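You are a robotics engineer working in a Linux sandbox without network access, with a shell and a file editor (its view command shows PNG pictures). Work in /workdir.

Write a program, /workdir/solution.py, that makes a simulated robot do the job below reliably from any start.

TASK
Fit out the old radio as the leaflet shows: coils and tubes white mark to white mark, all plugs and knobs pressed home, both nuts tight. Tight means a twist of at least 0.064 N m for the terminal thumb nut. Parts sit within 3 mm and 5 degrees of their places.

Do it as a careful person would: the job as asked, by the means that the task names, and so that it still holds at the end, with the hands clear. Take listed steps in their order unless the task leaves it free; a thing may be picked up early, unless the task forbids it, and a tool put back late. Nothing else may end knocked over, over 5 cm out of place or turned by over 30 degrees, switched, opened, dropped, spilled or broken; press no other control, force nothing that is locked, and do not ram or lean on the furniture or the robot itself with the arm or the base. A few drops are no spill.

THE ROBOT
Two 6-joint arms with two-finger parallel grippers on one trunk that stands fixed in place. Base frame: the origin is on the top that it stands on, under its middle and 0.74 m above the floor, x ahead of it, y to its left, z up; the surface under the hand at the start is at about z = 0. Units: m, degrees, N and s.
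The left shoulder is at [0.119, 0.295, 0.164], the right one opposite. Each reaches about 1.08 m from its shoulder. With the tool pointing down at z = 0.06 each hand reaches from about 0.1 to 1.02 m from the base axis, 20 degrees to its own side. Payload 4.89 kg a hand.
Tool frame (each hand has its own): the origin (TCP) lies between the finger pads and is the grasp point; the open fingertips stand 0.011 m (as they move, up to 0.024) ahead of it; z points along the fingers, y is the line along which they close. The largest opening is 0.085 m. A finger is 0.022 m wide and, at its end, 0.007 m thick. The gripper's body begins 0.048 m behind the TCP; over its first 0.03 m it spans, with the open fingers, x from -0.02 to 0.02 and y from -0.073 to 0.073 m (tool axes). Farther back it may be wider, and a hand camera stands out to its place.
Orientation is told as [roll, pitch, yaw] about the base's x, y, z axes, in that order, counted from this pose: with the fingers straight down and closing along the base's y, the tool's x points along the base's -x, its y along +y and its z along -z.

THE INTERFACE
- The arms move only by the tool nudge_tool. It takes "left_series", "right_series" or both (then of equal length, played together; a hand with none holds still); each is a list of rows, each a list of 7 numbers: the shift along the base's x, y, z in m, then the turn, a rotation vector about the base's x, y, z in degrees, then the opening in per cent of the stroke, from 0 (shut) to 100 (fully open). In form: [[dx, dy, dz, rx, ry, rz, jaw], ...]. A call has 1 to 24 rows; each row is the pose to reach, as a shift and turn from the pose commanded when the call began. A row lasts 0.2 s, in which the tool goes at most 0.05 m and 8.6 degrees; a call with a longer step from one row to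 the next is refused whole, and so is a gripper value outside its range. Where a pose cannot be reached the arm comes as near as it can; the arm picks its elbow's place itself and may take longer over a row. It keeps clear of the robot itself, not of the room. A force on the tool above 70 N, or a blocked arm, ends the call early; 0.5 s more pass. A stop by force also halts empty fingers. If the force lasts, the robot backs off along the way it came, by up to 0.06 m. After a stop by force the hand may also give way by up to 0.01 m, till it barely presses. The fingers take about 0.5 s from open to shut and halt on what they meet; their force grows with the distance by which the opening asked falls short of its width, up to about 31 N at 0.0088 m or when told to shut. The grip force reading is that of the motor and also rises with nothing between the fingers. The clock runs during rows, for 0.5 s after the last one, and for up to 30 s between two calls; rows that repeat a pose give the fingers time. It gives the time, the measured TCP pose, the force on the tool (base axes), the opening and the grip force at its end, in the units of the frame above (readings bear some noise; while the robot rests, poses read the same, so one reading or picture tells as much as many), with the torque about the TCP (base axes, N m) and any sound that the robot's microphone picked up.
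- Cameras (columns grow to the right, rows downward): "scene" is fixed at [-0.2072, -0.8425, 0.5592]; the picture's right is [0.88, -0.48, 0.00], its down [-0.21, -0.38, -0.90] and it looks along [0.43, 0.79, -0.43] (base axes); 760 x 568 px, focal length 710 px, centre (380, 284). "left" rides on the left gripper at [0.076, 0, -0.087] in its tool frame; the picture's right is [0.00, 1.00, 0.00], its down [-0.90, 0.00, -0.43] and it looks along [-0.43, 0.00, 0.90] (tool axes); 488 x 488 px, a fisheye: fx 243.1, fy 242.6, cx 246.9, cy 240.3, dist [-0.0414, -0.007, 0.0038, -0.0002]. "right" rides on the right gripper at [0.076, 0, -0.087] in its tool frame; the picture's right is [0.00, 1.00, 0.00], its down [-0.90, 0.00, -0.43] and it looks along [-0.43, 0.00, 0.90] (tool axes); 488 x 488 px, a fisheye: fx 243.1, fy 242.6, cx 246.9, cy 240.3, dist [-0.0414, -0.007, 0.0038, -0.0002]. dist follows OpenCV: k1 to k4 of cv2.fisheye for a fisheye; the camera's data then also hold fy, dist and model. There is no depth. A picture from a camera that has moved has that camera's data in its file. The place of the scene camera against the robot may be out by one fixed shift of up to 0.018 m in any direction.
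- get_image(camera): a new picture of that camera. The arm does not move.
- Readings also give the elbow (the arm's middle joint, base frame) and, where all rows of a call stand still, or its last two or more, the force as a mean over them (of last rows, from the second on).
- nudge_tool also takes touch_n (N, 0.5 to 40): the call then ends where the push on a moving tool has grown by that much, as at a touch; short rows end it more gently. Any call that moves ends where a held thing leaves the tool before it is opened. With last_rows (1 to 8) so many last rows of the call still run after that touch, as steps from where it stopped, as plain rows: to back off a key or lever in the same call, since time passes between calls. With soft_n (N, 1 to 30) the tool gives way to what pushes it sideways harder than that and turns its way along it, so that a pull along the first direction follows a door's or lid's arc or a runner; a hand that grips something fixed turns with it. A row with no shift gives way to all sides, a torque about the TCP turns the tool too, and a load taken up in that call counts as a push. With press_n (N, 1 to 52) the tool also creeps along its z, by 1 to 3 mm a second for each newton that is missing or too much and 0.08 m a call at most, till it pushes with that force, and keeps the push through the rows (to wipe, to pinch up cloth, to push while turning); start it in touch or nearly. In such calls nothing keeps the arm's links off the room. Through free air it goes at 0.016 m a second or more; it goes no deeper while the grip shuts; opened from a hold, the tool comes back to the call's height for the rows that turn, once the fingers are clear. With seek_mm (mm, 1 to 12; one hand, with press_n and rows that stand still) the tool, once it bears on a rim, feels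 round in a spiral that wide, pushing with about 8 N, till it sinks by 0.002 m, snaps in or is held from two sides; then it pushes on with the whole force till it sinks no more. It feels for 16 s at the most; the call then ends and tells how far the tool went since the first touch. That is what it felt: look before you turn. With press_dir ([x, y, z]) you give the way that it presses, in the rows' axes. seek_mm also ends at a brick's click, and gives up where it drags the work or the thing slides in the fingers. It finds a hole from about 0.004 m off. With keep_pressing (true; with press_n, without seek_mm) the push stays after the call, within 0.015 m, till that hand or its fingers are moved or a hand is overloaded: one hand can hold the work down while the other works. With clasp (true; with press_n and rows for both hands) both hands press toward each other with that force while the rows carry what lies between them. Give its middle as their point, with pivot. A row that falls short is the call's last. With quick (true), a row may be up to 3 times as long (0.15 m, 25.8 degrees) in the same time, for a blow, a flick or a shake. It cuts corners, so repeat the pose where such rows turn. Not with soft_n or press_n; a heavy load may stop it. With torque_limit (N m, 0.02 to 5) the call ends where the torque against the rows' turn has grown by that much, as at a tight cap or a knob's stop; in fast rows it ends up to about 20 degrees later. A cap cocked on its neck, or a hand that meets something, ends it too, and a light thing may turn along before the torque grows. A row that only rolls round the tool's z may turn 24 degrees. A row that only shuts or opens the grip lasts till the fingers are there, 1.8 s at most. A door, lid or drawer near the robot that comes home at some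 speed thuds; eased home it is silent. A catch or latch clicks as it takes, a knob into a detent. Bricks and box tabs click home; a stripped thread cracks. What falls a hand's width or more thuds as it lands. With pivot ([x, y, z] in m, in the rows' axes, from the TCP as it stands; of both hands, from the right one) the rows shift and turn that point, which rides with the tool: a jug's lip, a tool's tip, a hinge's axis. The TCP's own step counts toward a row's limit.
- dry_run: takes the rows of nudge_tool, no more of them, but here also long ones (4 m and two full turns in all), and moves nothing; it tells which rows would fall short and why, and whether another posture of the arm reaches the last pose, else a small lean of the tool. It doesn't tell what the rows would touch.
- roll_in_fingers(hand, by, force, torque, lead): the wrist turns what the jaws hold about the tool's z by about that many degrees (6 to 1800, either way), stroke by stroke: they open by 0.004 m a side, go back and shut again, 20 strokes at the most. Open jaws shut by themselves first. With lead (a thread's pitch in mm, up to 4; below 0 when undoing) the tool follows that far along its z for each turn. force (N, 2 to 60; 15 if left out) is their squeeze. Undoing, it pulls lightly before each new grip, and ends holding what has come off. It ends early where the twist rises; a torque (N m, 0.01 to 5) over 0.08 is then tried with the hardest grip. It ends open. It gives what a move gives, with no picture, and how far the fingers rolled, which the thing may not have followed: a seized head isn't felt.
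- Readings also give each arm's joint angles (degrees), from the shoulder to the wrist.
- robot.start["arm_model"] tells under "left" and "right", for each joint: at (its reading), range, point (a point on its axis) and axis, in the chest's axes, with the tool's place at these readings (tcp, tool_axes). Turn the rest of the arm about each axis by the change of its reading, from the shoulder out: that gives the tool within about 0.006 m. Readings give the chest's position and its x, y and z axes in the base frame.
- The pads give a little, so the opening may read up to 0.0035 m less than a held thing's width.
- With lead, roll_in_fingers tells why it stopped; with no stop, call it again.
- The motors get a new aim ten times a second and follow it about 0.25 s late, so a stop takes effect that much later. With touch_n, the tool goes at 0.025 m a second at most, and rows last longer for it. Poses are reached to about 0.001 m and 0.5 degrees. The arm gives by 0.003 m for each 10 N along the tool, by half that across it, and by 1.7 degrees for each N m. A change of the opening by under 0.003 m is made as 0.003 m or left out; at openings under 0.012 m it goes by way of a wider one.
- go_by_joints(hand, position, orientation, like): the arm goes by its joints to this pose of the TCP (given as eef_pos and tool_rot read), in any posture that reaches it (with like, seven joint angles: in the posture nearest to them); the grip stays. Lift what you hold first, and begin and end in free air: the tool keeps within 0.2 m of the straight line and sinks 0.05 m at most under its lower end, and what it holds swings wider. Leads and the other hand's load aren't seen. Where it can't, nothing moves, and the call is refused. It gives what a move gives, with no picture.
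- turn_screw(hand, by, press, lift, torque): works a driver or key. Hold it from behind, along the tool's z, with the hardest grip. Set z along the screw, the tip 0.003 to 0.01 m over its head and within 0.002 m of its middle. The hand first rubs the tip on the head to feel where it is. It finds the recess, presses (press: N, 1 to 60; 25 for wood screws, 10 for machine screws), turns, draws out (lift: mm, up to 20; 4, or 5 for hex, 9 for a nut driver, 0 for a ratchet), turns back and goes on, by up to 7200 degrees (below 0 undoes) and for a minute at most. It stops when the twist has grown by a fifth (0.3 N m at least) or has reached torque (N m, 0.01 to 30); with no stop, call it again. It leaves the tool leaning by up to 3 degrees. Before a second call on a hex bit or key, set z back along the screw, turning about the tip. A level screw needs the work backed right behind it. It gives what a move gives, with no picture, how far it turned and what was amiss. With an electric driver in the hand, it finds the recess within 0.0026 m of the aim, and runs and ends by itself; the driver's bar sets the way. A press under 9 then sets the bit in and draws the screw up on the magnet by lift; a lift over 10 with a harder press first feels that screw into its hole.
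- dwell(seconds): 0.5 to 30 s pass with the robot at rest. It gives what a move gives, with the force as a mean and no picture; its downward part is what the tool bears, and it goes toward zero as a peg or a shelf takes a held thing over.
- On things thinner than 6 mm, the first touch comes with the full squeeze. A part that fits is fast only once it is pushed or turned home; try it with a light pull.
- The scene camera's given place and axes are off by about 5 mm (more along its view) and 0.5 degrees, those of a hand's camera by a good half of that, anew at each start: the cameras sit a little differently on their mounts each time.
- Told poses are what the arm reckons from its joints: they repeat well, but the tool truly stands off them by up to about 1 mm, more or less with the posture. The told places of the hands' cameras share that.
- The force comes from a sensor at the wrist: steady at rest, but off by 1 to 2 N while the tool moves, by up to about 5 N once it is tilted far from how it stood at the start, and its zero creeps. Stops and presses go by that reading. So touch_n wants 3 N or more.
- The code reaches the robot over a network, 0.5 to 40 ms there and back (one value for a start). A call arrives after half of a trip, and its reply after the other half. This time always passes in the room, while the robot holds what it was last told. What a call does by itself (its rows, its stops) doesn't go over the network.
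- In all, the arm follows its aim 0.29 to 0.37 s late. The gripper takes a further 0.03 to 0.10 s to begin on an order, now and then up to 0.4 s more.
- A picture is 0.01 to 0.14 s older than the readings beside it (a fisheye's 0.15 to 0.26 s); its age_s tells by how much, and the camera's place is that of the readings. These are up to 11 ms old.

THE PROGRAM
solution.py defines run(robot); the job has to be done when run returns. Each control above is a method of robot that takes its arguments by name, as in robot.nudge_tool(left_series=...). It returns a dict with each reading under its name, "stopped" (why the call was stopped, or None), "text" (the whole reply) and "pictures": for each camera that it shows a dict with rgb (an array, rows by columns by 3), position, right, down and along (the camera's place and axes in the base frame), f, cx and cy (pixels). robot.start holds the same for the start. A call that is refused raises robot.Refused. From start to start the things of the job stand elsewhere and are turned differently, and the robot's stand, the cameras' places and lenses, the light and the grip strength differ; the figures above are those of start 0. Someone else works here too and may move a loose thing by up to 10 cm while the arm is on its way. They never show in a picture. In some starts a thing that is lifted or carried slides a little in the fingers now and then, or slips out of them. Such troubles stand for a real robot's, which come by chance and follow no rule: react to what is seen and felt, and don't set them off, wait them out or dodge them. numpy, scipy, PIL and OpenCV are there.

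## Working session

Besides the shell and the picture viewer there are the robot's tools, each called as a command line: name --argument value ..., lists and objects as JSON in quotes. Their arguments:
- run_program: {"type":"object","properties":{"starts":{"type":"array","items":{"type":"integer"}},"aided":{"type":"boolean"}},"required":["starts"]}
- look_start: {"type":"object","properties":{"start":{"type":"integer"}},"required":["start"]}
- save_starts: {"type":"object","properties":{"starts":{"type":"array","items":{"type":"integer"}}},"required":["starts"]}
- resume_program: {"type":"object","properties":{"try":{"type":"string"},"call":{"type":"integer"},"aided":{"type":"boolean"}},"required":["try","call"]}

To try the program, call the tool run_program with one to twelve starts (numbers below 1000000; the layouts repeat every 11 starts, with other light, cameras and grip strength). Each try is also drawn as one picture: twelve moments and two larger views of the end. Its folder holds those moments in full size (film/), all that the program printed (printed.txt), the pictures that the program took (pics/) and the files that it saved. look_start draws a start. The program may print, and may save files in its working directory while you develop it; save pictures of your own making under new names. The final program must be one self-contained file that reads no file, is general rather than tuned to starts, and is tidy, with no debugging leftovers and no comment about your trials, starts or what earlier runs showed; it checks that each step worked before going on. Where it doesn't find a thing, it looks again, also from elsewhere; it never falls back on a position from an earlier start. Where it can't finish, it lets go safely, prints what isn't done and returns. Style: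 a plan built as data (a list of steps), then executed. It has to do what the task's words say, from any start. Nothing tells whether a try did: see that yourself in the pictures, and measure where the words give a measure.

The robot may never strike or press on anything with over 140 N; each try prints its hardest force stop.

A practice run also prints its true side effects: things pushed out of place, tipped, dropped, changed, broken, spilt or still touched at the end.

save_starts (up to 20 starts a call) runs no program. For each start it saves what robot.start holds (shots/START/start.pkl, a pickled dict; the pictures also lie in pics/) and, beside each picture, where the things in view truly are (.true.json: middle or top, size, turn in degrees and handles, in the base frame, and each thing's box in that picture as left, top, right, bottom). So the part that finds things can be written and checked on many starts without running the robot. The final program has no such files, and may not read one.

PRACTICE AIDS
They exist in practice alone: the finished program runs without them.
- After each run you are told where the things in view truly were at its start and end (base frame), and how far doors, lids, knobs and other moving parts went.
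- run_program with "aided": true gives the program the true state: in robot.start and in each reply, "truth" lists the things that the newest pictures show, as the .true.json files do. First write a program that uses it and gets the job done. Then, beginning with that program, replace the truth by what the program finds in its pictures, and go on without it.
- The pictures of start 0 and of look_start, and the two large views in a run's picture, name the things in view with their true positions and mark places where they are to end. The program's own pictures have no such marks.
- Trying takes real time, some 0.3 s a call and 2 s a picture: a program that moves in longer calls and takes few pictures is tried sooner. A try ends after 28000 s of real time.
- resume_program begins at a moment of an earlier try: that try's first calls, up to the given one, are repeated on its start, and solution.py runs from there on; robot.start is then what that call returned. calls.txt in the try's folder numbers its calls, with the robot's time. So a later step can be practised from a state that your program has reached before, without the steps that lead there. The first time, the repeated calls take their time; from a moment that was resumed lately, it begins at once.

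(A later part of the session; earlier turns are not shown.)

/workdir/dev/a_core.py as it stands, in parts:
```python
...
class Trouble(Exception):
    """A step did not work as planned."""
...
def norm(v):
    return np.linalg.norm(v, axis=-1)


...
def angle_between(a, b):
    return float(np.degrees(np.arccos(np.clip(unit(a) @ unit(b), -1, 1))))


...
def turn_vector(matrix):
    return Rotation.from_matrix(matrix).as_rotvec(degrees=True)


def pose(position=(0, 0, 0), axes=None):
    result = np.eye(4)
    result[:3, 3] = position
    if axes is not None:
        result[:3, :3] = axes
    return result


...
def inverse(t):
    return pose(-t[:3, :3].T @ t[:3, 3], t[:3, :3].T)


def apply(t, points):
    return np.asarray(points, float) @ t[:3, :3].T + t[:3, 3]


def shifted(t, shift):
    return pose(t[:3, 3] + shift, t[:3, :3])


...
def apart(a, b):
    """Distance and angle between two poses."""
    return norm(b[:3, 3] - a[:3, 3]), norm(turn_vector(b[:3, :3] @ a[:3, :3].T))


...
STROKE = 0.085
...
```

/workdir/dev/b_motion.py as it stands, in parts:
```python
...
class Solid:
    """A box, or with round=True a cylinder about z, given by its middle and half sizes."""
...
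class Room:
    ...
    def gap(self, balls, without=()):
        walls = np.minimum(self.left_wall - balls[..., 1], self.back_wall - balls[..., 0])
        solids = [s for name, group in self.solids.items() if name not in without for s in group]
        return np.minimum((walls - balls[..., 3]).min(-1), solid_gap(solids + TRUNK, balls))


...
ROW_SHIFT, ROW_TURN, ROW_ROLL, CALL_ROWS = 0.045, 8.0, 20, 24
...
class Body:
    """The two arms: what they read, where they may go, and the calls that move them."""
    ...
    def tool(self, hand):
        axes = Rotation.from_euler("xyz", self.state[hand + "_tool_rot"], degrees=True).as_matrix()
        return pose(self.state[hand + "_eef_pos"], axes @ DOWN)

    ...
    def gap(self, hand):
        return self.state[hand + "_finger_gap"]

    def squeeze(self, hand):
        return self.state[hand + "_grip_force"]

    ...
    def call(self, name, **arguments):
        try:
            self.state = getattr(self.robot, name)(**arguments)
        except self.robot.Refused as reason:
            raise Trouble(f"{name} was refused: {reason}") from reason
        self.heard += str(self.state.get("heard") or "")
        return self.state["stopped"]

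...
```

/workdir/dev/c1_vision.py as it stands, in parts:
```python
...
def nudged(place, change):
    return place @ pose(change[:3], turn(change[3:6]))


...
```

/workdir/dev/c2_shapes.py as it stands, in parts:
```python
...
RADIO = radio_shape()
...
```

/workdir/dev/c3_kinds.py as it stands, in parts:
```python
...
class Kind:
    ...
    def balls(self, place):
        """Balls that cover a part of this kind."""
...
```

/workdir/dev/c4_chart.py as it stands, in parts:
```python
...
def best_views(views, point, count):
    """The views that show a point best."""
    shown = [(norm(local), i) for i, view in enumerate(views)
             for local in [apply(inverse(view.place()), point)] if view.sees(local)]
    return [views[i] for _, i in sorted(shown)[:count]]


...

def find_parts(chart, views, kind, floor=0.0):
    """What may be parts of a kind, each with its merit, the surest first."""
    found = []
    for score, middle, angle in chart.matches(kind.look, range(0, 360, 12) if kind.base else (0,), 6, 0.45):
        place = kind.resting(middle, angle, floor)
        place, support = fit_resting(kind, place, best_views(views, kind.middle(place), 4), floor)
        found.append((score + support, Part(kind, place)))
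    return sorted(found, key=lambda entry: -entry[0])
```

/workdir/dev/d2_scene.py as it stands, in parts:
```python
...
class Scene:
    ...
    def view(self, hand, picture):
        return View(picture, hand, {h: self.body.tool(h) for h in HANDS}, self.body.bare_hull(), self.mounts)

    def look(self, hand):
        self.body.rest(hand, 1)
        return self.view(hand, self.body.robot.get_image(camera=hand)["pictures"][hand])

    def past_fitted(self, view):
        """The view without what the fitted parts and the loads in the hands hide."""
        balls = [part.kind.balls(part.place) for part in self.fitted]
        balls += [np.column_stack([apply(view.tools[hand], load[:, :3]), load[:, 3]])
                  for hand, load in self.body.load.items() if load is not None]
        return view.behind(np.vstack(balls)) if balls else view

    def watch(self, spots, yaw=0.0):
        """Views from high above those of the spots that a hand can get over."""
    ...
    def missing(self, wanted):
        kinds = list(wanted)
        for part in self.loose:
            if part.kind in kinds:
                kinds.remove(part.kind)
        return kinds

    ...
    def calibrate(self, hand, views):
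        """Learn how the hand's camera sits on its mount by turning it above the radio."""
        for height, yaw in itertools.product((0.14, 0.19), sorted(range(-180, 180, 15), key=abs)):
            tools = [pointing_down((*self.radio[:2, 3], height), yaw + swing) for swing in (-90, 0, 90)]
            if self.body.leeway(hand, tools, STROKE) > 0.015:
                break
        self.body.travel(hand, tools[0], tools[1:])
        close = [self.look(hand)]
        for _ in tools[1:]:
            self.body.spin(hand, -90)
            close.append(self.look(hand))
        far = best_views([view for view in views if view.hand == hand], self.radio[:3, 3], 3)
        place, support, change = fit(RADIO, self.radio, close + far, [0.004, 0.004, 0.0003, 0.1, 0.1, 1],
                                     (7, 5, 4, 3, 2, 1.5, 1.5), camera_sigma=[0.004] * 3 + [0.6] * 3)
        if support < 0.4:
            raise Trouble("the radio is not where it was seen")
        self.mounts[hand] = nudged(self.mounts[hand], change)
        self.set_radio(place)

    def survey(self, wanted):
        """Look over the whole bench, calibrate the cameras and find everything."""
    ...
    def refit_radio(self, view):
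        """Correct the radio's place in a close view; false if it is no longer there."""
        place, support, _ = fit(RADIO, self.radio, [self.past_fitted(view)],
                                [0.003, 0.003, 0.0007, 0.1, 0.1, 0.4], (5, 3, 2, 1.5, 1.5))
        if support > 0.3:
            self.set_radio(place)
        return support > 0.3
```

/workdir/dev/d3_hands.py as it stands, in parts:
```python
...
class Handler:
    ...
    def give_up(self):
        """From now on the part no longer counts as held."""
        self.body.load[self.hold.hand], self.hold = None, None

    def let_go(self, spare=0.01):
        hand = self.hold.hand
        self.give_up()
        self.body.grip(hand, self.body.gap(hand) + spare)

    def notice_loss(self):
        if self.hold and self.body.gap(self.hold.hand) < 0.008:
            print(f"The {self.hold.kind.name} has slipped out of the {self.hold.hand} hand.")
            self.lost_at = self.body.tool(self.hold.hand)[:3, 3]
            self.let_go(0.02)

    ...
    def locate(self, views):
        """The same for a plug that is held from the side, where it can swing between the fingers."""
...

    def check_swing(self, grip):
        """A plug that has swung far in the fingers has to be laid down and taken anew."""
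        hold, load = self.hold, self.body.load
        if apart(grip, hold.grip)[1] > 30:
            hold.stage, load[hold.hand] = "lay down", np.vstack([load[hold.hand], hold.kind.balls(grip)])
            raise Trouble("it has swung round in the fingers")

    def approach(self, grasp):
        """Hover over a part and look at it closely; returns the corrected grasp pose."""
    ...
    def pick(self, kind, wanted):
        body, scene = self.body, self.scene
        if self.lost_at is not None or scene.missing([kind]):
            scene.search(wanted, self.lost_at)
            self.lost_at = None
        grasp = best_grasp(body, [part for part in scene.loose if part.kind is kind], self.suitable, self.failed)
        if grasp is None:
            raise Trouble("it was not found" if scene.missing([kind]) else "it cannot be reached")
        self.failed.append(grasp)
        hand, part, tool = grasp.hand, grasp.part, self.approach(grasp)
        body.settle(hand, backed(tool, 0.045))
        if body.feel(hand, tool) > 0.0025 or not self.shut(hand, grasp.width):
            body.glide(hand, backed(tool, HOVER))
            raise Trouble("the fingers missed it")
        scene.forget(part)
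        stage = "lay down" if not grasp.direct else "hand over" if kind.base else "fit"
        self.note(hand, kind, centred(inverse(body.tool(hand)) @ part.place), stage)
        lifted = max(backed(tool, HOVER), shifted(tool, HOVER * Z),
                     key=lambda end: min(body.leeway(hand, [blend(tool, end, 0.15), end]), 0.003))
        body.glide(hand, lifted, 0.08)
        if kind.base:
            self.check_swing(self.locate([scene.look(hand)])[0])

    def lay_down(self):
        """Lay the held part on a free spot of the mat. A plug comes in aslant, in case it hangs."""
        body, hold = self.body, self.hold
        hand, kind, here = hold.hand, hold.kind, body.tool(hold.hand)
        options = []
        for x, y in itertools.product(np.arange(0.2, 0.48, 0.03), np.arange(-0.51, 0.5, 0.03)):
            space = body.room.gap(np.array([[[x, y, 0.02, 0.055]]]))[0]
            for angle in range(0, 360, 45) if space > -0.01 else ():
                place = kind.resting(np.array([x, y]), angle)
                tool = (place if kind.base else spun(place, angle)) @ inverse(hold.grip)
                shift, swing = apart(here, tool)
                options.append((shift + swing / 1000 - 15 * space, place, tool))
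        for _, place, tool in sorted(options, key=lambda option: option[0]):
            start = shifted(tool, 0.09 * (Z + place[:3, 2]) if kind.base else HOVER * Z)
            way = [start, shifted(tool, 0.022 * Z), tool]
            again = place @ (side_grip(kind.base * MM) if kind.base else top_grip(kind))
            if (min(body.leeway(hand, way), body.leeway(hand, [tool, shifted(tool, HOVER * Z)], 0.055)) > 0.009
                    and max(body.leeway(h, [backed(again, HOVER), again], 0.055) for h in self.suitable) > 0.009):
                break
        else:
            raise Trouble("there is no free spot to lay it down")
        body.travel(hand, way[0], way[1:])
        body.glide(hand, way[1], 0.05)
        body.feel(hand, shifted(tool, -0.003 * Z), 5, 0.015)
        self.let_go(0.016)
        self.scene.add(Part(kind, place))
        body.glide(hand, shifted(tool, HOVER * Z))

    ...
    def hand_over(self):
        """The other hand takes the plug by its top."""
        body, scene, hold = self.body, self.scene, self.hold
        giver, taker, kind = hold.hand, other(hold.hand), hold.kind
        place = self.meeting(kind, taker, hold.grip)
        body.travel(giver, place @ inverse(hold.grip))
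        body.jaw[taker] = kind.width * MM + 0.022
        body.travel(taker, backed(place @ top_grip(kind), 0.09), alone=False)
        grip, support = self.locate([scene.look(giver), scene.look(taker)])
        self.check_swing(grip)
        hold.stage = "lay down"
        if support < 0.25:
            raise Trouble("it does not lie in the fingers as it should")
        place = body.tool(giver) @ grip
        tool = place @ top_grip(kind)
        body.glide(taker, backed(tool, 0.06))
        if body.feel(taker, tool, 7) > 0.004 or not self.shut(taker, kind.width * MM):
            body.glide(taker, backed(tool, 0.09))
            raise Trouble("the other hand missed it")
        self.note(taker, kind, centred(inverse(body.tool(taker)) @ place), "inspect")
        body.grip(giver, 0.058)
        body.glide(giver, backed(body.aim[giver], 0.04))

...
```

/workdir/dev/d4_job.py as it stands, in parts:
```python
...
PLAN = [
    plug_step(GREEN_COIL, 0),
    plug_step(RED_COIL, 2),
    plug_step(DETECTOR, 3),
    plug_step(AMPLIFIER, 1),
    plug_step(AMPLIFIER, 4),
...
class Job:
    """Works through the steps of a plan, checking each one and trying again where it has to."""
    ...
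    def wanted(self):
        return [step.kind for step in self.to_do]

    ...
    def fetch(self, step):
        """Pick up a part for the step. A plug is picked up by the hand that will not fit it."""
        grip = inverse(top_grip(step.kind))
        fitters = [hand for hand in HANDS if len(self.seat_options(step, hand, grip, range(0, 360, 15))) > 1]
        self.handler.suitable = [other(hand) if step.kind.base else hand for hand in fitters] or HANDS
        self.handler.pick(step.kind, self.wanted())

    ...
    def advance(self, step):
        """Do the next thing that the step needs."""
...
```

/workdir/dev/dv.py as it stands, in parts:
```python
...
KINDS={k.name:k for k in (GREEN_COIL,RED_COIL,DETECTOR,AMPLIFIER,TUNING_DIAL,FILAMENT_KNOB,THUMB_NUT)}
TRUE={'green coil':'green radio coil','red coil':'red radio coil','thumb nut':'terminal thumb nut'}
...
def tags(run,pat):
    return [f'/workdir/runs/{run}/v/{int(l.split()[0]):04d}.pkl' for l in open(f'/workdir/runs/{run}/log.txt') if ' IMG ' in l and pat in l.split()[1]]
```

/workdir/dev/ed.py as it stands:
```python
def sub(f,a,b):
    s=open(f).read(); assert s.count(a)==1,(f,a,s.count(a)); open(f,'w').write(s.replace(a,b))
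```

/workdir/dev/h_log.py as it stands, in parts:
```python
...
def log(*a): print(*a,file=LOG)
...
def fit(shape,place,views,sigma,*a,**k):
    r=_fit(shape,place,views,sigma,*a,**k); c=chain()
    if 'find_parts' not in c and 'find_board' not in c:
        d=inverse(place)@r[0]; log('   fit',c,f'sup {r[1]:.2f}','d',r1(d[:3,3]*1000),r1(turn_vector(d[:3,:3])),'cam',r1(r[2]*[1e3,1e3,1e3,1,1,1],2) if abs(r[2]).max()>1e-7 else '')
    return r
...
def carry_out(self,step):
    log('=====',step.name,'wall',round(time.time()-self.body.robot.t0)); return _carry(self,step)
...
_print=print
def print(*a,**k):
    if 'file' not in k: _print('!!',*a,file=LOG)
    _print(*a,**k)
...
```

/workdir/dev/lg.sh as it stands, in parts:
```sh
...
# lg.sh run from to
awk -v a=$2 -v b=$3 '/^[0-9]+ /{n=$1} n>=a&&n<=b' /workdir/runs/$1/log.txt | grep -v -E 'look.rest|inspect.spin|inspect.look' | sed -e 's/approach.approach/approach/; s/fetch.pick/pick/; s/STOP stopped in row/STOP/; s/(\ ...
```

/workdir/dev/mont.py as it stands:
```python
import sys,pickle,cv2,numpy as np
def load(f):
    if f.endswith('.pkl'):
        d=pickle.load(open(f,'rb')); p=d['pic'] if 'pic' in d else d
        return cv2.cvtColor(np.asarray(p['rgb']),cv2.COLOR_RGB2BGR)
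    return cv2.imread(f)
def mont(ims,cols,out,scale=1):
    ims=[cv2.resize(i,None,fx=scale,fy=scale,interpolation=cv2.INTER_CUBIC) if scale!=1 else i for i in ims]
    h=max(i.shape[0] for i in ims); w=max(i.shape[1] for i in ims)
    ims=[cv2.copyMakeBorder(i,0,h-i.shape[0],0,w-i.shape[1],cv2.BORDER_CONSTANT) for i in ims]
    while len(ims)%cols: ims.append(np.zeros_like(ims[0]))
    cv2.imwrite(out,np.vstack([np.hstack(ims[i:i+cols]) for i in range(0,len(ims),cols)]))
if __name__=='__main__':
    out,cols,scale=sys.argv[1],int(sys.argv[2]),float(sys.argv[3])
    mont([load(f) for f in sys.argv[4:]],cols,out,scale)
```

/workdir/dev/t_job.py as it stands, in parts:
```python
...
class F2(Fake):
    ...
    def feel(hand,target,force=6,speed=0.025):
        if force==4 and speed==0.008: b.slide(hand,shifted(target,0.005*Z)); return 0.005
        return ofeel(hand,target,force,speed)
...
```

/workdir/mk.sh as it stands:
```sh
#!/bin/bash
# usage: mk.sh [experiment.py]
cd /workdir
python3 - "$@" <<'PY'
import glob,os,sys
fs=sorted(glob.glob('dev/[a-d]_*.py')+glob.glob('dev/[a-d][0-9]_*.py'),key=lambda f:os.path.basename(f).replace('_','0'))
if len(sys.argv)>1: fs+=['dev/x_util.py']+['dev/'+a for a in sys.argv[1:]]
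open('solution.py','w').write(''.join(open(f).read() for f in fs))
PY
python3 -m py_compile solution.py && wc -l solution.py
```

View /workdir/pics/m1.png

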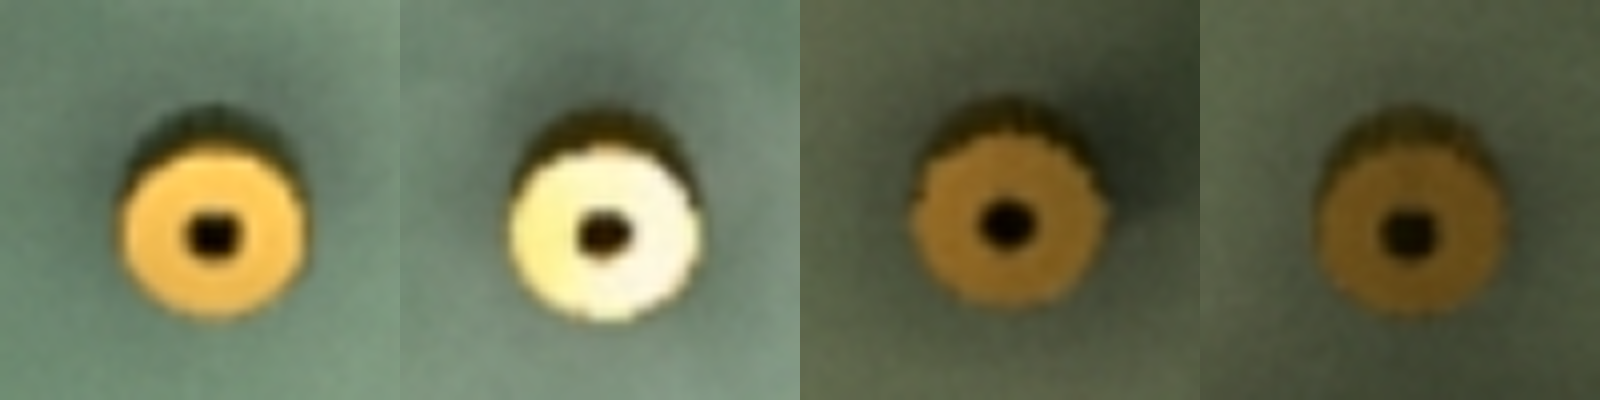

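```bash
cd /workdir; for s in 34 35 37 39; do echo == $s; n=$(grep -n -m1 -E "swung round|lost its hold" runs/016_start$s/log.txt | cut -d: -f1); sed -n "$((n-24)),$((n+16))p" runs/016_start$s/log.txt | grep -v -E "look.rest|settle" | sed -e 's/approach.approach/approach/; s/fetch.pick/pick/; s/STOP stopped in row/STOP/' | cut -c1-170; done
```

```text
== 34
112 pick.approach.look IMG left
   fit pick.approach.confirm.fit_resting sup 0.69 d [0.1, 0.1, -0.3] [-0.2, 0.5, 0.0] cam 
116 pick.feel l t=150.7 [210.6, 193.3, 27.4] [-0.1, -2.2, -96.6] F [0.5, -0.6, 0.5] g 30.7 0.0 {'touch_n': 6}   
117 pick.shut.grip.rest l t=152.1 [210.6, 193.4, 27.2] [-0.3, -2.6, -97.1] F [0.4, -0.3, 0.7] g 14.8 28.1    
   hold left red coil hand over [-14.0, -0.0, 12.3] axis [-1.0, 0.0, 0.005] x -180.0
118 pick.glide l t=153.8 [210.3, 195.1, 91.6] [-0.3, -2.6, -97.1] F [0.5, -0.2, -0.6] g 14.8 27.4    
120 pick.look IMG left
   fit pick.locate.refit sup 0.00 d [0.0, 0.0, 0.0] [0.0, 0.0, 0.0] cam 
   fit pick.locate.refit sup 0.44 d [1.3, 0.1, -0.6] [0.0, -5.5, 0.0] cam 
   fit pick.locate.refit sup 0.00 d [0.0, 0.0, 0.0] [0.0, 0.0, 0.0] cam 
   fit pick.locate.refit sup 0.47 d [2.5, -0.0, 2.4] [0.0, -1.1, 0.0] cam 
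   fit pick.locate.refit sup 0.00 d [0.0, 0.0, 0.0] [0.0, 0.0, 0.0] cam 
   fit pick.locate.refit sup 0.65 d [6.0, -0.0, -0.3] [0.1, -3.9, 0.0] cam 
   fit pick.locate.refit sup 0.00 d [0.0, 0.0, 0.0] [0.0, 0.0, 0.0] cam 
   fit pick.locate.refit sup 0.00 d [0.0, 0.0, 0.0] [0.0, 0.0, 0.0] cam 
   fit pick.locate.refit sup 0.00 d [0.0, 0.0, 0.0] [0.0, 0.0, 0.0] cam 
   fit pick.locate.refit sup 0.19 d [2.3, 0.1, -0.5] [-0.0, 10.0, 0.0] cam 
   fit pick.locate.refit sup 0.00 d [0.0, 0.0, 0.0] [0.0, 0.0, 0.0] cam 
   fit pick.locate.refit sup 0.05 d [2.1, 0.5, 0.6] [-0.4, 9.4, 0.0] cam 
   fit pick.locate.refit sup 0.04 d [-1.4, -0.2, 3.0] [0.1, 4.2, -0.0] cam 
!! red coil in socket 3: it has swung round in the fingers
121 lay_down.travel.drive l t=157.2 [350.8, 377.8, 121.3] [-0.1, -2.4, -90.4] F [0.3, -0.2, -0.5] g 14.8 27.7    
122 lay_down.glide l t=160.2 [350.0, 467.7, 50.3] [-0.1, -2.3, -90.4] F [0.6, -0.3, 0.1] g 14.8 28.0    
123 lay_down.feel l t=163.0 [350.3, 467.8, 26.8] [-0.1, -2.6, -90.4] F [-0.2, 1.0, 0.9] g 14.8 27.7 {'touch_n': 5} STOP 9 (left hand): the force on the tool changed by as
124 lay_down.let_go.grip.rest l t=164.4 [350.3, 467.8, 26.7] [-0.1, -2.6, -90.4] F [-0.3, 0.7, 0.6] g 30.4 0.1    
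125 lay_down.glide l t=165.8 [349.7, 466.7, 92.4] [0.1, -2.1, -89.9] F [0.2, 0.1, -0.5] g 30.4 0.1    
   grasp red coil left direct at [350.0, 420.0, 16.9] tilt 2 w 31.5 spare 0.016
126 pick.approach.travel.drive l t=167.3 [350.0, 445.9, 92.0] [0.0, -2.1, -89.9] F [0.5, 0.6, 0.2] g 47.6 0.0    
128 pick.approach.look IMG left
   fit pick.approach.confirm.fit_resting sup 0.77 d [-0.1, -2.9, -0.5] [-0.5, 0.0, 0.0] cam 
132 pick.feel l t=173.2 [353.1, 445.0, 27.4] [0.0, -2.2, -90.4] F [-0.8, 0.4, 0.1] g 47.3 0.1 {'touch_n': 6}   
133 pick.shut.grip.rest l t=174.6 [353.2, 445.0, 27.5] [0.0, -2.2, -90.4] F [-0.7, 0.3, 0.6] g 31.3 27.1    
   hold left red coil hand over [8.8, -0.0, 11.5] axis [-1.0, -0.0, 0.003] x -180.0
== 35
53 pick.approach.look IMG left
   fit pick.approach.confirm.fit_resting sup 0.75 d [0.0, 0.2, -0.4] [0.0, 0.2, -0.0] cam 
57 pick.feel l t=84.3 [444.3, 398.5, 26.9] [-0.1, -1.9, -140.4] F [0.4, 0.3, 0.3] g 47.1 0.1 {'touch_n': 6}   
58 pick.shut.grip.rest l t=85.8 [444.2, 398.5, 26.9] [-0.1, -1.9, -140.4] F [0.6, -0.1, 0.7] g 31.3 36.8    
   hold left green coil hand over [9.2, -0.0, 11.1] axis [-1.0, 0.0, -0.002] x -0.0
59 pick.glide l t=87.4 [445.3, 401.0, 91.5] [-0.1, -1.9, -140.4] F [0.0, -0.1, -0.7] g 31.3 37.3    
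61 pick.look IMG left
   fit pick.locate.refit sup 0.27 d [2.6, 0.5, -2.7] [-0.2, 3.6, -0.0] cam 
   fit pick.locate.refit sup 0.52 d [-4.4, -0.3, 0.2] [0.1, -7.2, -0.0] cam 
   fit pick.locate.refit sup 0.18 d [4.5, 0.5, -0.2] [0.1, -2.4, -0.0] cam 
   fit pick.locate.refit sup 0.52 d [1.8, -0.4, -0.2] [-0.0, -1.6, -0.0] cam 
   fit pick.locate.refit sup 0.20 d [6.1, -0.1, -3.3] [-0.0, -7.9, 0.0] cam 
   fit pick.locate.refit sup 0.37 d [-1.2, -0.3, -7.3] [-0.2, 11.1, -0.0] cam 
   fit pick.locate.refit sup 0.21 d [4.4, -0.0, -2.7] [-0.0, 5.5, 0.0] cam 
   fit pick.locate.refit sup 0.48 d [-4.4, -0.4, -3.8] [0.0, -0.2, -0.0] cam 
   fit pick.locate.refit sup 0.20 d [8.8, 0.1, 1.6] [-0.1, -0.4, 0.0] cam 
   fit pick.locate.refit sup 0.56 d [-7.6, -0.5, -2.8] [0.2, 9.8, 0.0] cam 
   fit pick.locate.refit sup 0.43 d [12.0, -0.3, 5.3] [-0.1, -0.5, 0.0] cam 
   fit pick.locate.refit sup 0.47 d [-10.4, -0.5, -0.4] [-0.1, 23.9, 0.0] cam 
   fit pick.locate.refit sup 0.38 d [5.2, -0.3, 0.9] [-0.2, -4.9, -0.0] cam 
!! green coil in socket 1: it has swung round in the fingers
62 lay_down.travel.drive l t=90.1 [393.2, 373.5, 120.0] [0.0, -1.6, -135.3] F [0.5, -0.2, -0.5] g 31.3 36.5    
63 lay_down.glide l t=93.1 [457.2, 436.4, 50.7] [0.1, -2.1, -134.8] F [-0.9, -2.0, 5.4] g 31.3 36.3    
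64 lay_down.feel l t=94.3 [457.6, 436.9, 48.3] [0.0, -2.1, -134.9] F [0.0, -0.7, -0.2] g 31.3 36.8 {'touch_n': 5} STOP 4 (left hand): the force on the tool changed by as 
65 lay_down.let_go.grip.rest l t=95.8 [457.6, 436.8, 48.4] [-0.3, -1.7, -134.9] F [0.3, -0.5, 0.1] g 47.1 0.0    
66 lay_down.glide l t=97.0 [456.4, 437.1, 92.5] [0.1, -1.5, -134.9] F [0.4, -0.2, -0.3] g 47.1 0.1    
   grasp green coil left direct at [440.0, 420.0, 16.9] tilt 2 w 31.5 spare 0.016
67 pick.approach.travel.drive l t=102.7 [458.3, 438.6, 92.0] [-0.2, 2.4, 41.1] F [0.3, -0.1, 0.2] g 47.1 0.1    
68 pick.approach.travel.drive l t=103.5 [458.1, 438.5, 91.9] [-0.2, 2.4, 44.9] F [0.3, -0.2, 0.8] g 47.1 0.0    
70 pick.approach.look IMG left
   fit pick.approach.confirm.fit_resting sup 0.55 d [-0.0, -0.4, 2.0] [-0.0, -0.1, 0.0] cam 
74 pick.feel l t=109.6 [456.3, 434.7, 26.5] [0.1, 2.0, 44.9] F [0.2, -0.3, 0.1] g 47.1 0.0 {'touch_n': 6}   
75 pick.shut.grip.rest l t=111.0 [456.3, 434.7, 26.6] [0.1, 2.0, 44.9] F [0.1, -0.4, 1.0] g 31.6 37.0    
== 37
236 pick.approach.look IMG left
   fit pick.approach.confirm.fit_resting sup 0.56 d [-0.0, -0.2, 0.6] [-2.3, 0.0, -0.0] cam 
240 pick.feel l t=307.5 [211.3, 154.2, 26.0] [0.2, -2.1, -65.9] F [0.2, 0.2, -0.2] g 22.9 0.2 {'touch_n': 6}   
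241 pick.shut.grip.rest l t=308.9 [211.3, 154.3, 25.9] [0.3, -2.1, -65.8] F [0.1, 0.4, -0.1] g 14.8 32.1    
   hold left amplifier tube hand over [-13.5, -0.0, 11.5] axis [-1.0, -0.0, 0.003] x -180.0
242 pick.glide l t=310.6 [210.4, 155.8, 90.7] [0.2, -2.0, -65.8] F [0.4, 0.3, -0.3] g 14.8 31.5    
244 pick.look IMG left
   fit pick.locate.refit sup 0.00 d [0.0, 0.0, 0.0] [0.0, 0.0, 0.0] cam 
   fit pick.locate.refit sup 0.00 d [0.0, 0.0, 0.0] [0.0, 0.0, 0.0] cam 
   fit pick.locate.refit sup 0.00 d [0.0, 0.0, 0.0] [0.0, 0.0, 0.0] cam 
   fit pick.locate.refit sup 0.56 d [2.4, -0.1, 0.1] [0.1, -17.0, -0.0] cam 
   fit pick.locate.refit sup 0.00 d [0.0, 0.0, 0.0] [0.0, 0.0, 0.0] cam 
   fit pick.locate.refit sup 0.35 d [-0.7, 0.1, -0.9] [-0.0, 5.4, 0.0] cam 
   fit pick.locate.refit sup 0.00 d [0.0, 0.0, 0.0] [0.0, 0.0, 0.0] cam 
   fit pick.locate.refit sup 0.00 d [0.0, 0.0, 0.0] [0.0, 0.0, 0.0] cam 
   fit pick.locate.refit sup 0.00 d [0.0, 0.0, 0.0] [0.0, 0.0, 0.0] cam 
   fit pick.locate.refit sup 0.39 d [1.1, 0.0, 0.4] [0.0, 8.6, 0.0] cam 
   fit pick.locate.refit sup 0.00 d [0.0, 0.0, 0.0] [0.0, 0.0, 0.0] cam 
   fit pick.locate.refit sup 0.05 d [-2.2, -0.1, 1.1] [0.0, -0.8, 0.0] cam 
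   fit pick.locate.refit sup 0.22 d [1.3, -0.2, -0.2] [0.1, -2.7, 0.0] cam 
!! amplifier tube in socket 2: it has swung round in the fingers
245 lay_down.travel.make_way.drive r t=314.1 [418.9, -58.4, 347.1] [0.1, 0.0, 91.4] F [0.4, -0.5, -0.3] g 44.7 0.1    
246 lay_down.travel.drive l t=315.9 [199.6, 29.5, 118.8] [0.4, -2.3, -89.9] F [-0.2, 0.4, -0.1] g 14.8 31.5    
247 lay_down.glide l t=318.9 [199.8, 118.8, 47.7] [0.3, -2.4, -89.8] F [0.4, 0.4, -0.3] g 14.8 31.9    
248 lay_down.feel l t=321.6 [200.1, 119.3, 25.2] [0.2, -2.6, -89.9] F [0.2, 0.6, 0.8] g 14.8 31.3 {'touch_n': 5} STOP 9 (left hand): the force on the tool changed by as m
249 lay_down.let_go.grip.rest l t=323.0 [200.1, 119.2, 25.2] [0.4, -2.1, -89.9] F [0.2, 0.3, 0.3] g 31.3 0.0    
250 lay_down.glide l t=324.5 [199.4, 119.5, 91.4] [0.1, -2.0, -89.9] F [0.0, -0.1, -0.2] g 31.3 0.0    
   grasp amplifier tube left direct at [200.0, 60.0, 16.7] tilt 2 w 30.2 spare 0.016
251 pick.approach.travel.drive l t=326.1 [199.4, 99.3, 91.0] [0.1, -1.8, -89.9] F [0.2, 0.9, -0.1] g 46.4 0.1    
253 pick.approach.look IMG left
   fit pick.approach.confirm.fit_resting sup 0.52 d [-0.1, 4.5, 0.1] [-1.2, -0.1, -0.0] cam 
254 pick.approach.travel.drive l t=328.2 [194.9, 99.3, 90.8] [0.1, -1.8, -91.0] F [0.2, 0.5, -0.3] g 46.4 0.1    
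256 pick.approach.look IMG left
   fit pick.approach.confirm.fit_resting sup 0.52 d [-0.1, -0.2, 0.0] [-0.0, 0.0, -0.0] cam 
== 39
45 survey.calibrate.look IMG left
46 survey.calibrate.spin l t=55.0 [288.3, 26.6, 140.1] [0.1, 0.0, 90.2] F [0.4, -0.1, -0.1] g 85.2 0.0    
48 survey.calibrate.look IMG left
   fit survey.calibrate sup 0.62 d [-0.2, 0.2, -0.0] [0.0, -0.0, -0.1] cam [0.74, 1.76, -2.29, -0.1, 0.23, 0.18]
   fit survey.refit_holder sup 0.91 d [-1.2, -2.3, -0.1] [0.0, 0.0, -0.0] cam 
   grasp green coil right direct at [139.3, 290.2, 16.5] tilt 2 w 31.5 spare 0.016
49 pick.approach.travel.make_way.drive l t=68.2 [50.0, 54.4, 390.0] [-0.2, 0.1, 62.7] F [0.1, 0.1, 0.2] g 85.2 0.1    
50 pick.approach.travel.drive r t=72.3 [124.8, 268.8, 91.3] [0.0, -1.6, 55.6] F [0.2, -0.1, 0.5] g 48.0 0.1    
52 pick.approach.look IMG right
   fit pick.approach.confirm.fit_resting sup 0.61 d [0.0, -0.7, -0.4] [-0.4, 0.2, 0.0] cam 
56 pick.feel r t=78.1 [125.4, 269.9, 26.1] [0.2, -2.1, 55.1] F [-0.1, 0.0, 0.1] g 48.0 0.0 {'touch_n': 6}   
57 pick.shut.grip.rest r t=79.5 [125.4, 269.9, 26.3] [0.2, -2.1, 55.1] F [-0.5, -0.1, 0.4] g 31.6 34.6    
   hold right green coil hand over [9.0, 0.0, 10.5] axis [-1.0, 0.0, 0.002] x -180.0
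58 pick.glide r t=81.1 [124.6, 269.1, 91.2] [0.2, -2.1, 55.1] F [-0.1, 0.0, -1.2] g 31.6 34.6    
60 pick.look IMG right
   fit pick.locate.refit sup 0.53 d [3.0, -0.9, -1.9] [0.4, 2.9, 0.0] cam 
61 hand_over.travel.drive r t=83.8 [280.4, 130.4, 166.1] [15.5, -19.1, 69.1] F [-1.0, -0.2, -1.0] g 20.0 0.1  STOP 7 (right hand): the held thing left the tool; the comma
!! green coil in socket 1: the right hand has lost its hold
62 hand_over.travel.drive r t=85.8 [329.9, -1.2, 213.4] [-0.3, -45.1, 90.3] F [-1.0, -0.4, -1.2] g 0.0 28.3    
63 hand_over.travel.drive l t=91.2 [302.3, 85.7, 305.1] [-17.2, -37.6, -69.4] F [0.7, -1.4, 0.8] g 57.2 0.0    
64 hand_over.travel.drive l t=92.5 [330.1, 101.9, 301.8] [0.1, -45.3, -90.0] F [1.1, -1.4, 1.3] g 57.2 0.1    
66 hand_over.look IMG right
68 hand_over.look IMG left
   fit hand_over.locate.refit sup 0.16 d [5.0, -0.4, 2.5] [0.3, -1.6, 0.0] cam 
   fit hand_over.locate.refit sup 0.20 d [5.8, 1.5, 0.5] [-1.2, -0.7, -0.0] cam 
   fit hand_over.locate.refit sup 0.18 d [-2.4, -0.0, 3.1] [0.0, 3.1, -0.0] cam 
   fit hand_over.locate.refit sup 0.15 d [3.1, 0.1, 5.6] [-0.3, -3.6, 0.0] cam 
   fit hand_over.locate.refit sup 0.19 d [-1.5, -0.7, -1.2] [0.8, -3.5, -0.0] cam 
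   fit hand_over.locate.refit sup 0.13 d [1.6, -0.5, 4.4] [0.3, -0.1, 0.0] cam 
   fit hand_over.locate.refit sup 0.22 d [-0.3, 0.1, 1.5] [-0.0, 2.4, 0.0] cam 
   fit hand_over.locate.refit sup 0.12 d [4.4, -0.6, 0.1] [0.2, 6.9, -0.0] cam 
   fit hand_over.locate.refit sup 0.24 d [-2.1, 0.8, -0.4] [-0.5, 2.3, 0.0] cam 
```

```bash
cd /workdir/dev; cat > t22.py <<'E'
from dv import *
for d in sorted(glob.glob(f'/workdir/runs/{sys.argv[1]}_*')):
    run=os.path.basename(d); out=[]
    for f in tags(run,'pick.look')+tags(run,'hand_over.look')[::2]:
        D=pickle.load(open(f,'rb')); h,k,g,st=D['hold']; P=D['tool'][h]@g; c=apply(P,Z*(KINDS[k].length-0.014)/2)
        ts=[t for t in D['truth'] or [] if t['name']==TRUE.get(k,k)]
        if not ts: out.append((f[-8:-4],'?')); continue
        t=min(ts,key=lambda t:norm(t['centre']-c)); 
        out.append((f[-8:-4],f"{f[-8:-4]}{'P' if 'pick' in D['tag'] else 'H'} {k[:3]} x{g[0,3]*1000:.0f} {t['tilt']-angle_between(P[:3,2],Z):.0f}"))
    print(run[-2:],' | '.join(o for _,o in sorted(out)))
E
python3 t22.py 016; grep -A40 "slipped out" /workdir/runs/016_start39/log.txt | grep -E "grasp|watch.look|hold" | head
```

```text
33 0061P gre x9 0 | 0065H gre x9 1 | 0120P red x10 0 | 0125H red x10 0 | 0191P det x9 0 | 0196H det x9 0 | 0252P amp x9 0 | 0256H amp x9 -0 | 0311P amp x9 0 | 0315H amp x9 3 | 0402P amp x-8 0 | 0408H amp x-8 0
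34 0059P gre x9 0 | 0064H gre x9 1 | 0120P red x-14 0 | 0136P red x9 0 | 0141H red x9 -0 | 0199P det x9 -1 | 0204H det x9 -0 | 0260P amp x9 -0 | 0265H amp x9 -0 | 0321P amp x8 1 | 0326H amp x8 1 | 0383P amp x9 0 | 0389H amp x9 0
35 0061P gre x9 15 | 0078P gre x-9 23 | 0083H gre x-9 23 | 0139P red x9 0 | 0143H red x9 1 | 0199P det x91 1 | 0215P det x9 0 | 0220H det x9 0 | 0275P amp x9 0 | 0280H amp x9 0 | 0336P amp x9 -0 | 0341H amp x9 -0 | 0398P amp x9 0 | 0402H amp x9 4
36 0059P gre x8 0 | 0064H gre x8 0 | 0120P red x8 -0 | 0125H red x8 0 | 0181P det x9 0 | 0186H det x9 -0 | 0242P amp x9 0 | 0247H amp x9 -0 | 0303P amp x9 0 | 0309H amp x9 -0 | 0366P amp x-9 1 | 0371H amp x-9 0
37 0061P gre x8 -0 | 0065H gre x8 0 | 0121P red x9 -0 | 0127H red x9 -0 | 0183P det x9 0 | 0188H det x9 -0 | 0244P amp x-14 -0 | 0264P amp x8 -0 | 0268H amp x8 0 | 0324P amp x60 0 | 0340P amp x9 -0 | 0345H amp x9 -0 | 0402P amp x91 -7 | 0422P amp x8 0 | 0427H amp x8 0
39 0060P gre x9 -0 | 0066H gre x9 43 | 0087P gre x62 -0 | 0107P gre x-8 -0 | 0111H gre x-8 -0 | 0169P red x9 0 | 0174H red x9 -0 | 0232P det x9 1 | 0236H det x9 0 | 0292P amp x8 3 | 0296H amp x8 3 | 0353P amp x10 0 | 0359H amp x10 -0 | 0420P amp x9 -0 | 0426H amp x9 2
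40 0060P gre x8 0 | 0064H gre x8 0
41 0060P gre x9 -0 | 0064H gre x9 0 | 0121P red x9 -0 | 0126H red x9 -0 | 0187P det x9 1 | 0191H det x9 1 | 0248P amp x9 -0 | 0253H amp x9 0 | 0311P amp x9 -0 | 0315H amp x9 -0 | 0371P amp x9 -1 | 0376H amp x9 0
42 0059P gre x9 0 | 0063H gre x9 1
43 0059P gre x9 0 | 0063H gre x9 1 | 0121P red x9 -0 | 0127H red x9 -0 | 0184P det x-9 0 | 0189H det x-9 0 | 0247P amp x91 0 | 0263P amp x9 0 | 0269H amp x9 -0 | 0326P amp x9 1 | 0332H amp x9 -0 | 0390P amp x9 0 | 0394H amp x9 0
71 fetch.pick.search.watch.look.rest r t=100.3 [405.9, -50.9, 285.6] [0.0, 0.2, -0.1] F [-0.7, -0.2, -0.4] g 85.2 0.0    
72 fetch.pick.search.watch.look IMG right
75 fetch.pick.search.watch.look.rest l t=107.1 [426.1, 48.8, 285.3] [0.0, 0.1, 0.0] F [0.0, 0.3, 0.0] g 85.2 0.0    
76 fetch.pick.search.watch.look IMG left
   grasp green coil left INDIRECT at [229.3, 311.6, 17.1] tilt 18 w 36.0 spare 0.016
   hold left green coil lay down [61.5, -0.0, 38.2] axis [-0.939, 0.0, -0.344] x -0.0
```

```bash
cd /workdir/dev; cat > /tmp/e4.py <<'E'
from ed import sub
f='d2_scene.py'
sub(f,'''        far = best_views([view for view in views if view.hand == hand], self.radio[:3, 3], 3)
        place, support, change = fit(RADIO, self.radio, close + far, [0.004, 0.004, 0.0003, 0.1, 0.1, 1],
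                                     (7, 5, 4, 3, 2, 1.5, 1.5), camera_sigma=[0.004] * 3 + [0.6] * 3)
        if support < 0.4:
            raise Trouble("the radio is not where it was seen")
        self.mounts[hand] = nudged(self.mounts[hand], change)
''','''        seen = np.concatenate([hunt_radio(self.radio, view)[0][:3, 3] for view in close])
        slopes = np.vstack([np.hstack([np.eye(3)[:, :2], -view.tools[hand][:3, :3]]) for view in close])
        values = np.linalg.lstsq(slopes, seen, rcond=None)[0]
        if abs(slopes @ values - seen).max() > 0.0015:
            raise Trouble("the radio is not where it was seen")
        self.mounts[hand] = shifted(self.mounts[hand], values[2:])
        far = best_views([view for view in views if view.hand == hand], self.radio[:3, 3], 3)
        place, support, change = fit(RADIO, pose((*values[:2], 0), self.radio[:3, :3]), close + far,
                                     [0.004, 0.004, 0.0003, 0.1, 0.1, 1], (5, 4, 3, 2, 1.5, 1.5),
                                     camera_sigma=[0.004] * 3 + [0.6] * 3)
        if support < 0.4:
            raise Trouble("the radio is not clear in the pictures")
        self.mounts[hand] = nudged(self.mounts[hand], change)
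''')
sub(f,'''        place, support, _ = fit(RADIO, self.radio, [self.past_fitted(view)],
                                [0.003, 0.003, 0.0007, 0.1, 0.1, 0.4], (5, 3, 2, 1.5, 1.5))
        if support > 0.3:
''','''        view, sigma = self.past_fitted(view), [0.003, 0.003, 0.0007, 0.1, 0.1, 0.4]
        place, support, _ = fit(RADIO, self.radio, [view], sigma, (5, 3, 2, 1.5, 1.5))
        if support < 0.5:
            start = hunt_radio(self.radio, view)[0]
            place, support, _ = max((place, support, _), fit(RADIO, shifted(start, -start[2, 3] * Z), [view], sigma),
                                    key=lambda entry: entry[1])
        if support > 0.3:
''')
sub('c4_chart.py','''def find_parts(chart''','''def hunt_radio(place, view):
    """The radio's pose as a single view shows it, if that is within a finger's width of `place`."""
    starts = [shifted(place, (x, y, 0)) for x, y in itertools.product((0, -0.008, 0.008), repeat=2)]
    fits = [fit(RADIO, start, [view], [0.006] * 3 + [0.2, 0.2, 1], (6, 4, 3, 2, 1.5))[:2] for start in starts]
    return max(fits, key=lambda entry: entry[1])


def find_parts(chart''')
f='d3_hands.py'
sub(f,'''        if self.hold and self.body.gap(self.hold.hand) < 0.008:
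''','''        if self.hold and (self.body.gap(self.hold.hand) < 0.008 or self.body.squeeze(self.hold.hand) < 5):
''')
sub(f,'''        if kind.base:
            self.check_swing(self.locate([scene.look(hand)])[0])
''','')
sub(f,'''    def check_swing(self, grip):
        """A plug that has swung far in the fingers has to be laid down and taken anew."""
        hold, load = self.hold, self.body.load
        if apart(grip, hold.grip)[1] > 30:
            hold.stage, load[hold.hand] = "lay down", np.vstack([load[hold.hand], hold.kind.balls(grip)])
            raise Trouble("it has swung round in the fingers")

''','')
sub(f,'''        self.check_swing(grip)
        hold.stage = "lay down"
        if support < 0.25:
''','''        hold.stage, body.load[giver] = "lay down", np.vstack([body.load[giver], kind.balls(grip)])
        if support < 0.25 or apart(grip, hold.grip)[1] > 30:
''')
sub(f,"body.feel(hand, shifted(tool, -0.003 * Z), 5, 0.015)","body.feel(hand, shifted(tool, -0.002 * Z), 12 if kind.base else 5, 0.015)")
E
PYTHONPATH=. python3 /tmp/e4.py; cat > e9.py <<'E'

import random
def run0(robot):
    job=Job(robot,PLAN); b,sc,H=job.body,job.scene,job.handler
    rnd=random.Random(int(abs(robot.start['left_eef_pos'][0])*1e4)+int(robot.start['pictures']['scene']['rgb'].sum()))
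    sc.survey(job.wanted())
    nfit=rnd.choice([0,1,2,3]); steps=list(PLAN); order=steps[:6]; rnd.shuffle(order)
    for st in order[:nfit]: job.carry_out(st)
    rest=list(job.to_do); rnd.shuffle(rest); flag={}
    ofollow=Body.follow
    def follow(self,hand,poses,**opt):
        if flag.get('hand')==hand and len(poses)>2:
            flag.clear(); poses=poses[:CALL_ROWS]; k=rnd.randrange(1,len(poses)); base=self.aim[hand]; rows=[]
            for i,t in enumerate(poses[:k+2]):
                rows.append([float(v) for v in (*(t[:3,3]-base[:3,3]),*turn_vector(t[:3,:3]@base[:3,:3].T),0 if i<k else min(100,100*(self.gap(hand)+0.02)/STROKE))])
            self.call('nudge_tool',**{hand+'_series':rows}); self.aim[hand]=self.tool(hand); self.jaw[hand]=self.gap(hand)
            raise Trouble('dropped')
        return ofollow(self,hand,poses,**opt)
    Body.follow=follow
    for st in rest:
        log('=====',st.name,'drop')
        try:
            H.failed=[]; H.lost_at=None
            if sc.missing([st.kind]): continue
            job.fetch(st); flag['hand']=hand=H.hold.hand
            job.advance(st)
        except Trouble as t:
            if str(t)!='dropped':
                print(st.name,t); flag.clear()
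                if H.hold: H.let_go(0.02)
                continue
        at=b.tool(hand)[:3,3]; H.give_up(); b.call('dwell',seconds=2)
        x,y=np.clip(at[0],0.16,0.47),np.clip(at[1],-0.52,0.42)
        sc.watch([(x,y-0.06),(x+0.02,y+0.06)])
        T=[t for t in robot.truth if t['name']=={'green coil':'green radio coil','red coil':'red radio coil','thumb nut':'terminal thumb nut'}.get(st.kind.name,st.kind.name)]
        known=[p.middle for p in sc.loose+sc.fitted]+getattr(job,'gone',[])
        T=[t for t in T if min([norm(np.array(t['centre'])-m) for m in known],default=1)>0.015]
        if not T: _print(st.kind.name,'from',at.round(2),'not seen',b.heard); continue
        t=T[0]; c=np.array(t['centre']); job.gone=getattr(job,'gone',[])+[c]
        loc=apply(inverse(sc.radio),c); on=abs(loc[0])<0.18 and abs(loc[1])<0.088
        _print(st.kind.name,'from',at.round(2),'at',c,'tilt',t['tilt'],'RADIO' if on else '',b.heard); b.heard=''
        log('   dropped',st.kind.name,c.tolist(),t['tilt'],t['yaw'],on)
        sc.room.solids[str(c)]=[Solid(pose(c),np.full(3,max(t['size'])/2))]
        x,y=np.clip(c[0],0.16,0.47),np.clip(c[1],-0.52,0.42)
        sc.watch([(x-0.05,y),(x+0.06,y)],90)
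E
cd ..; ./mk.sh h_log.py e9.py
```

```text
2133 solution.py
```

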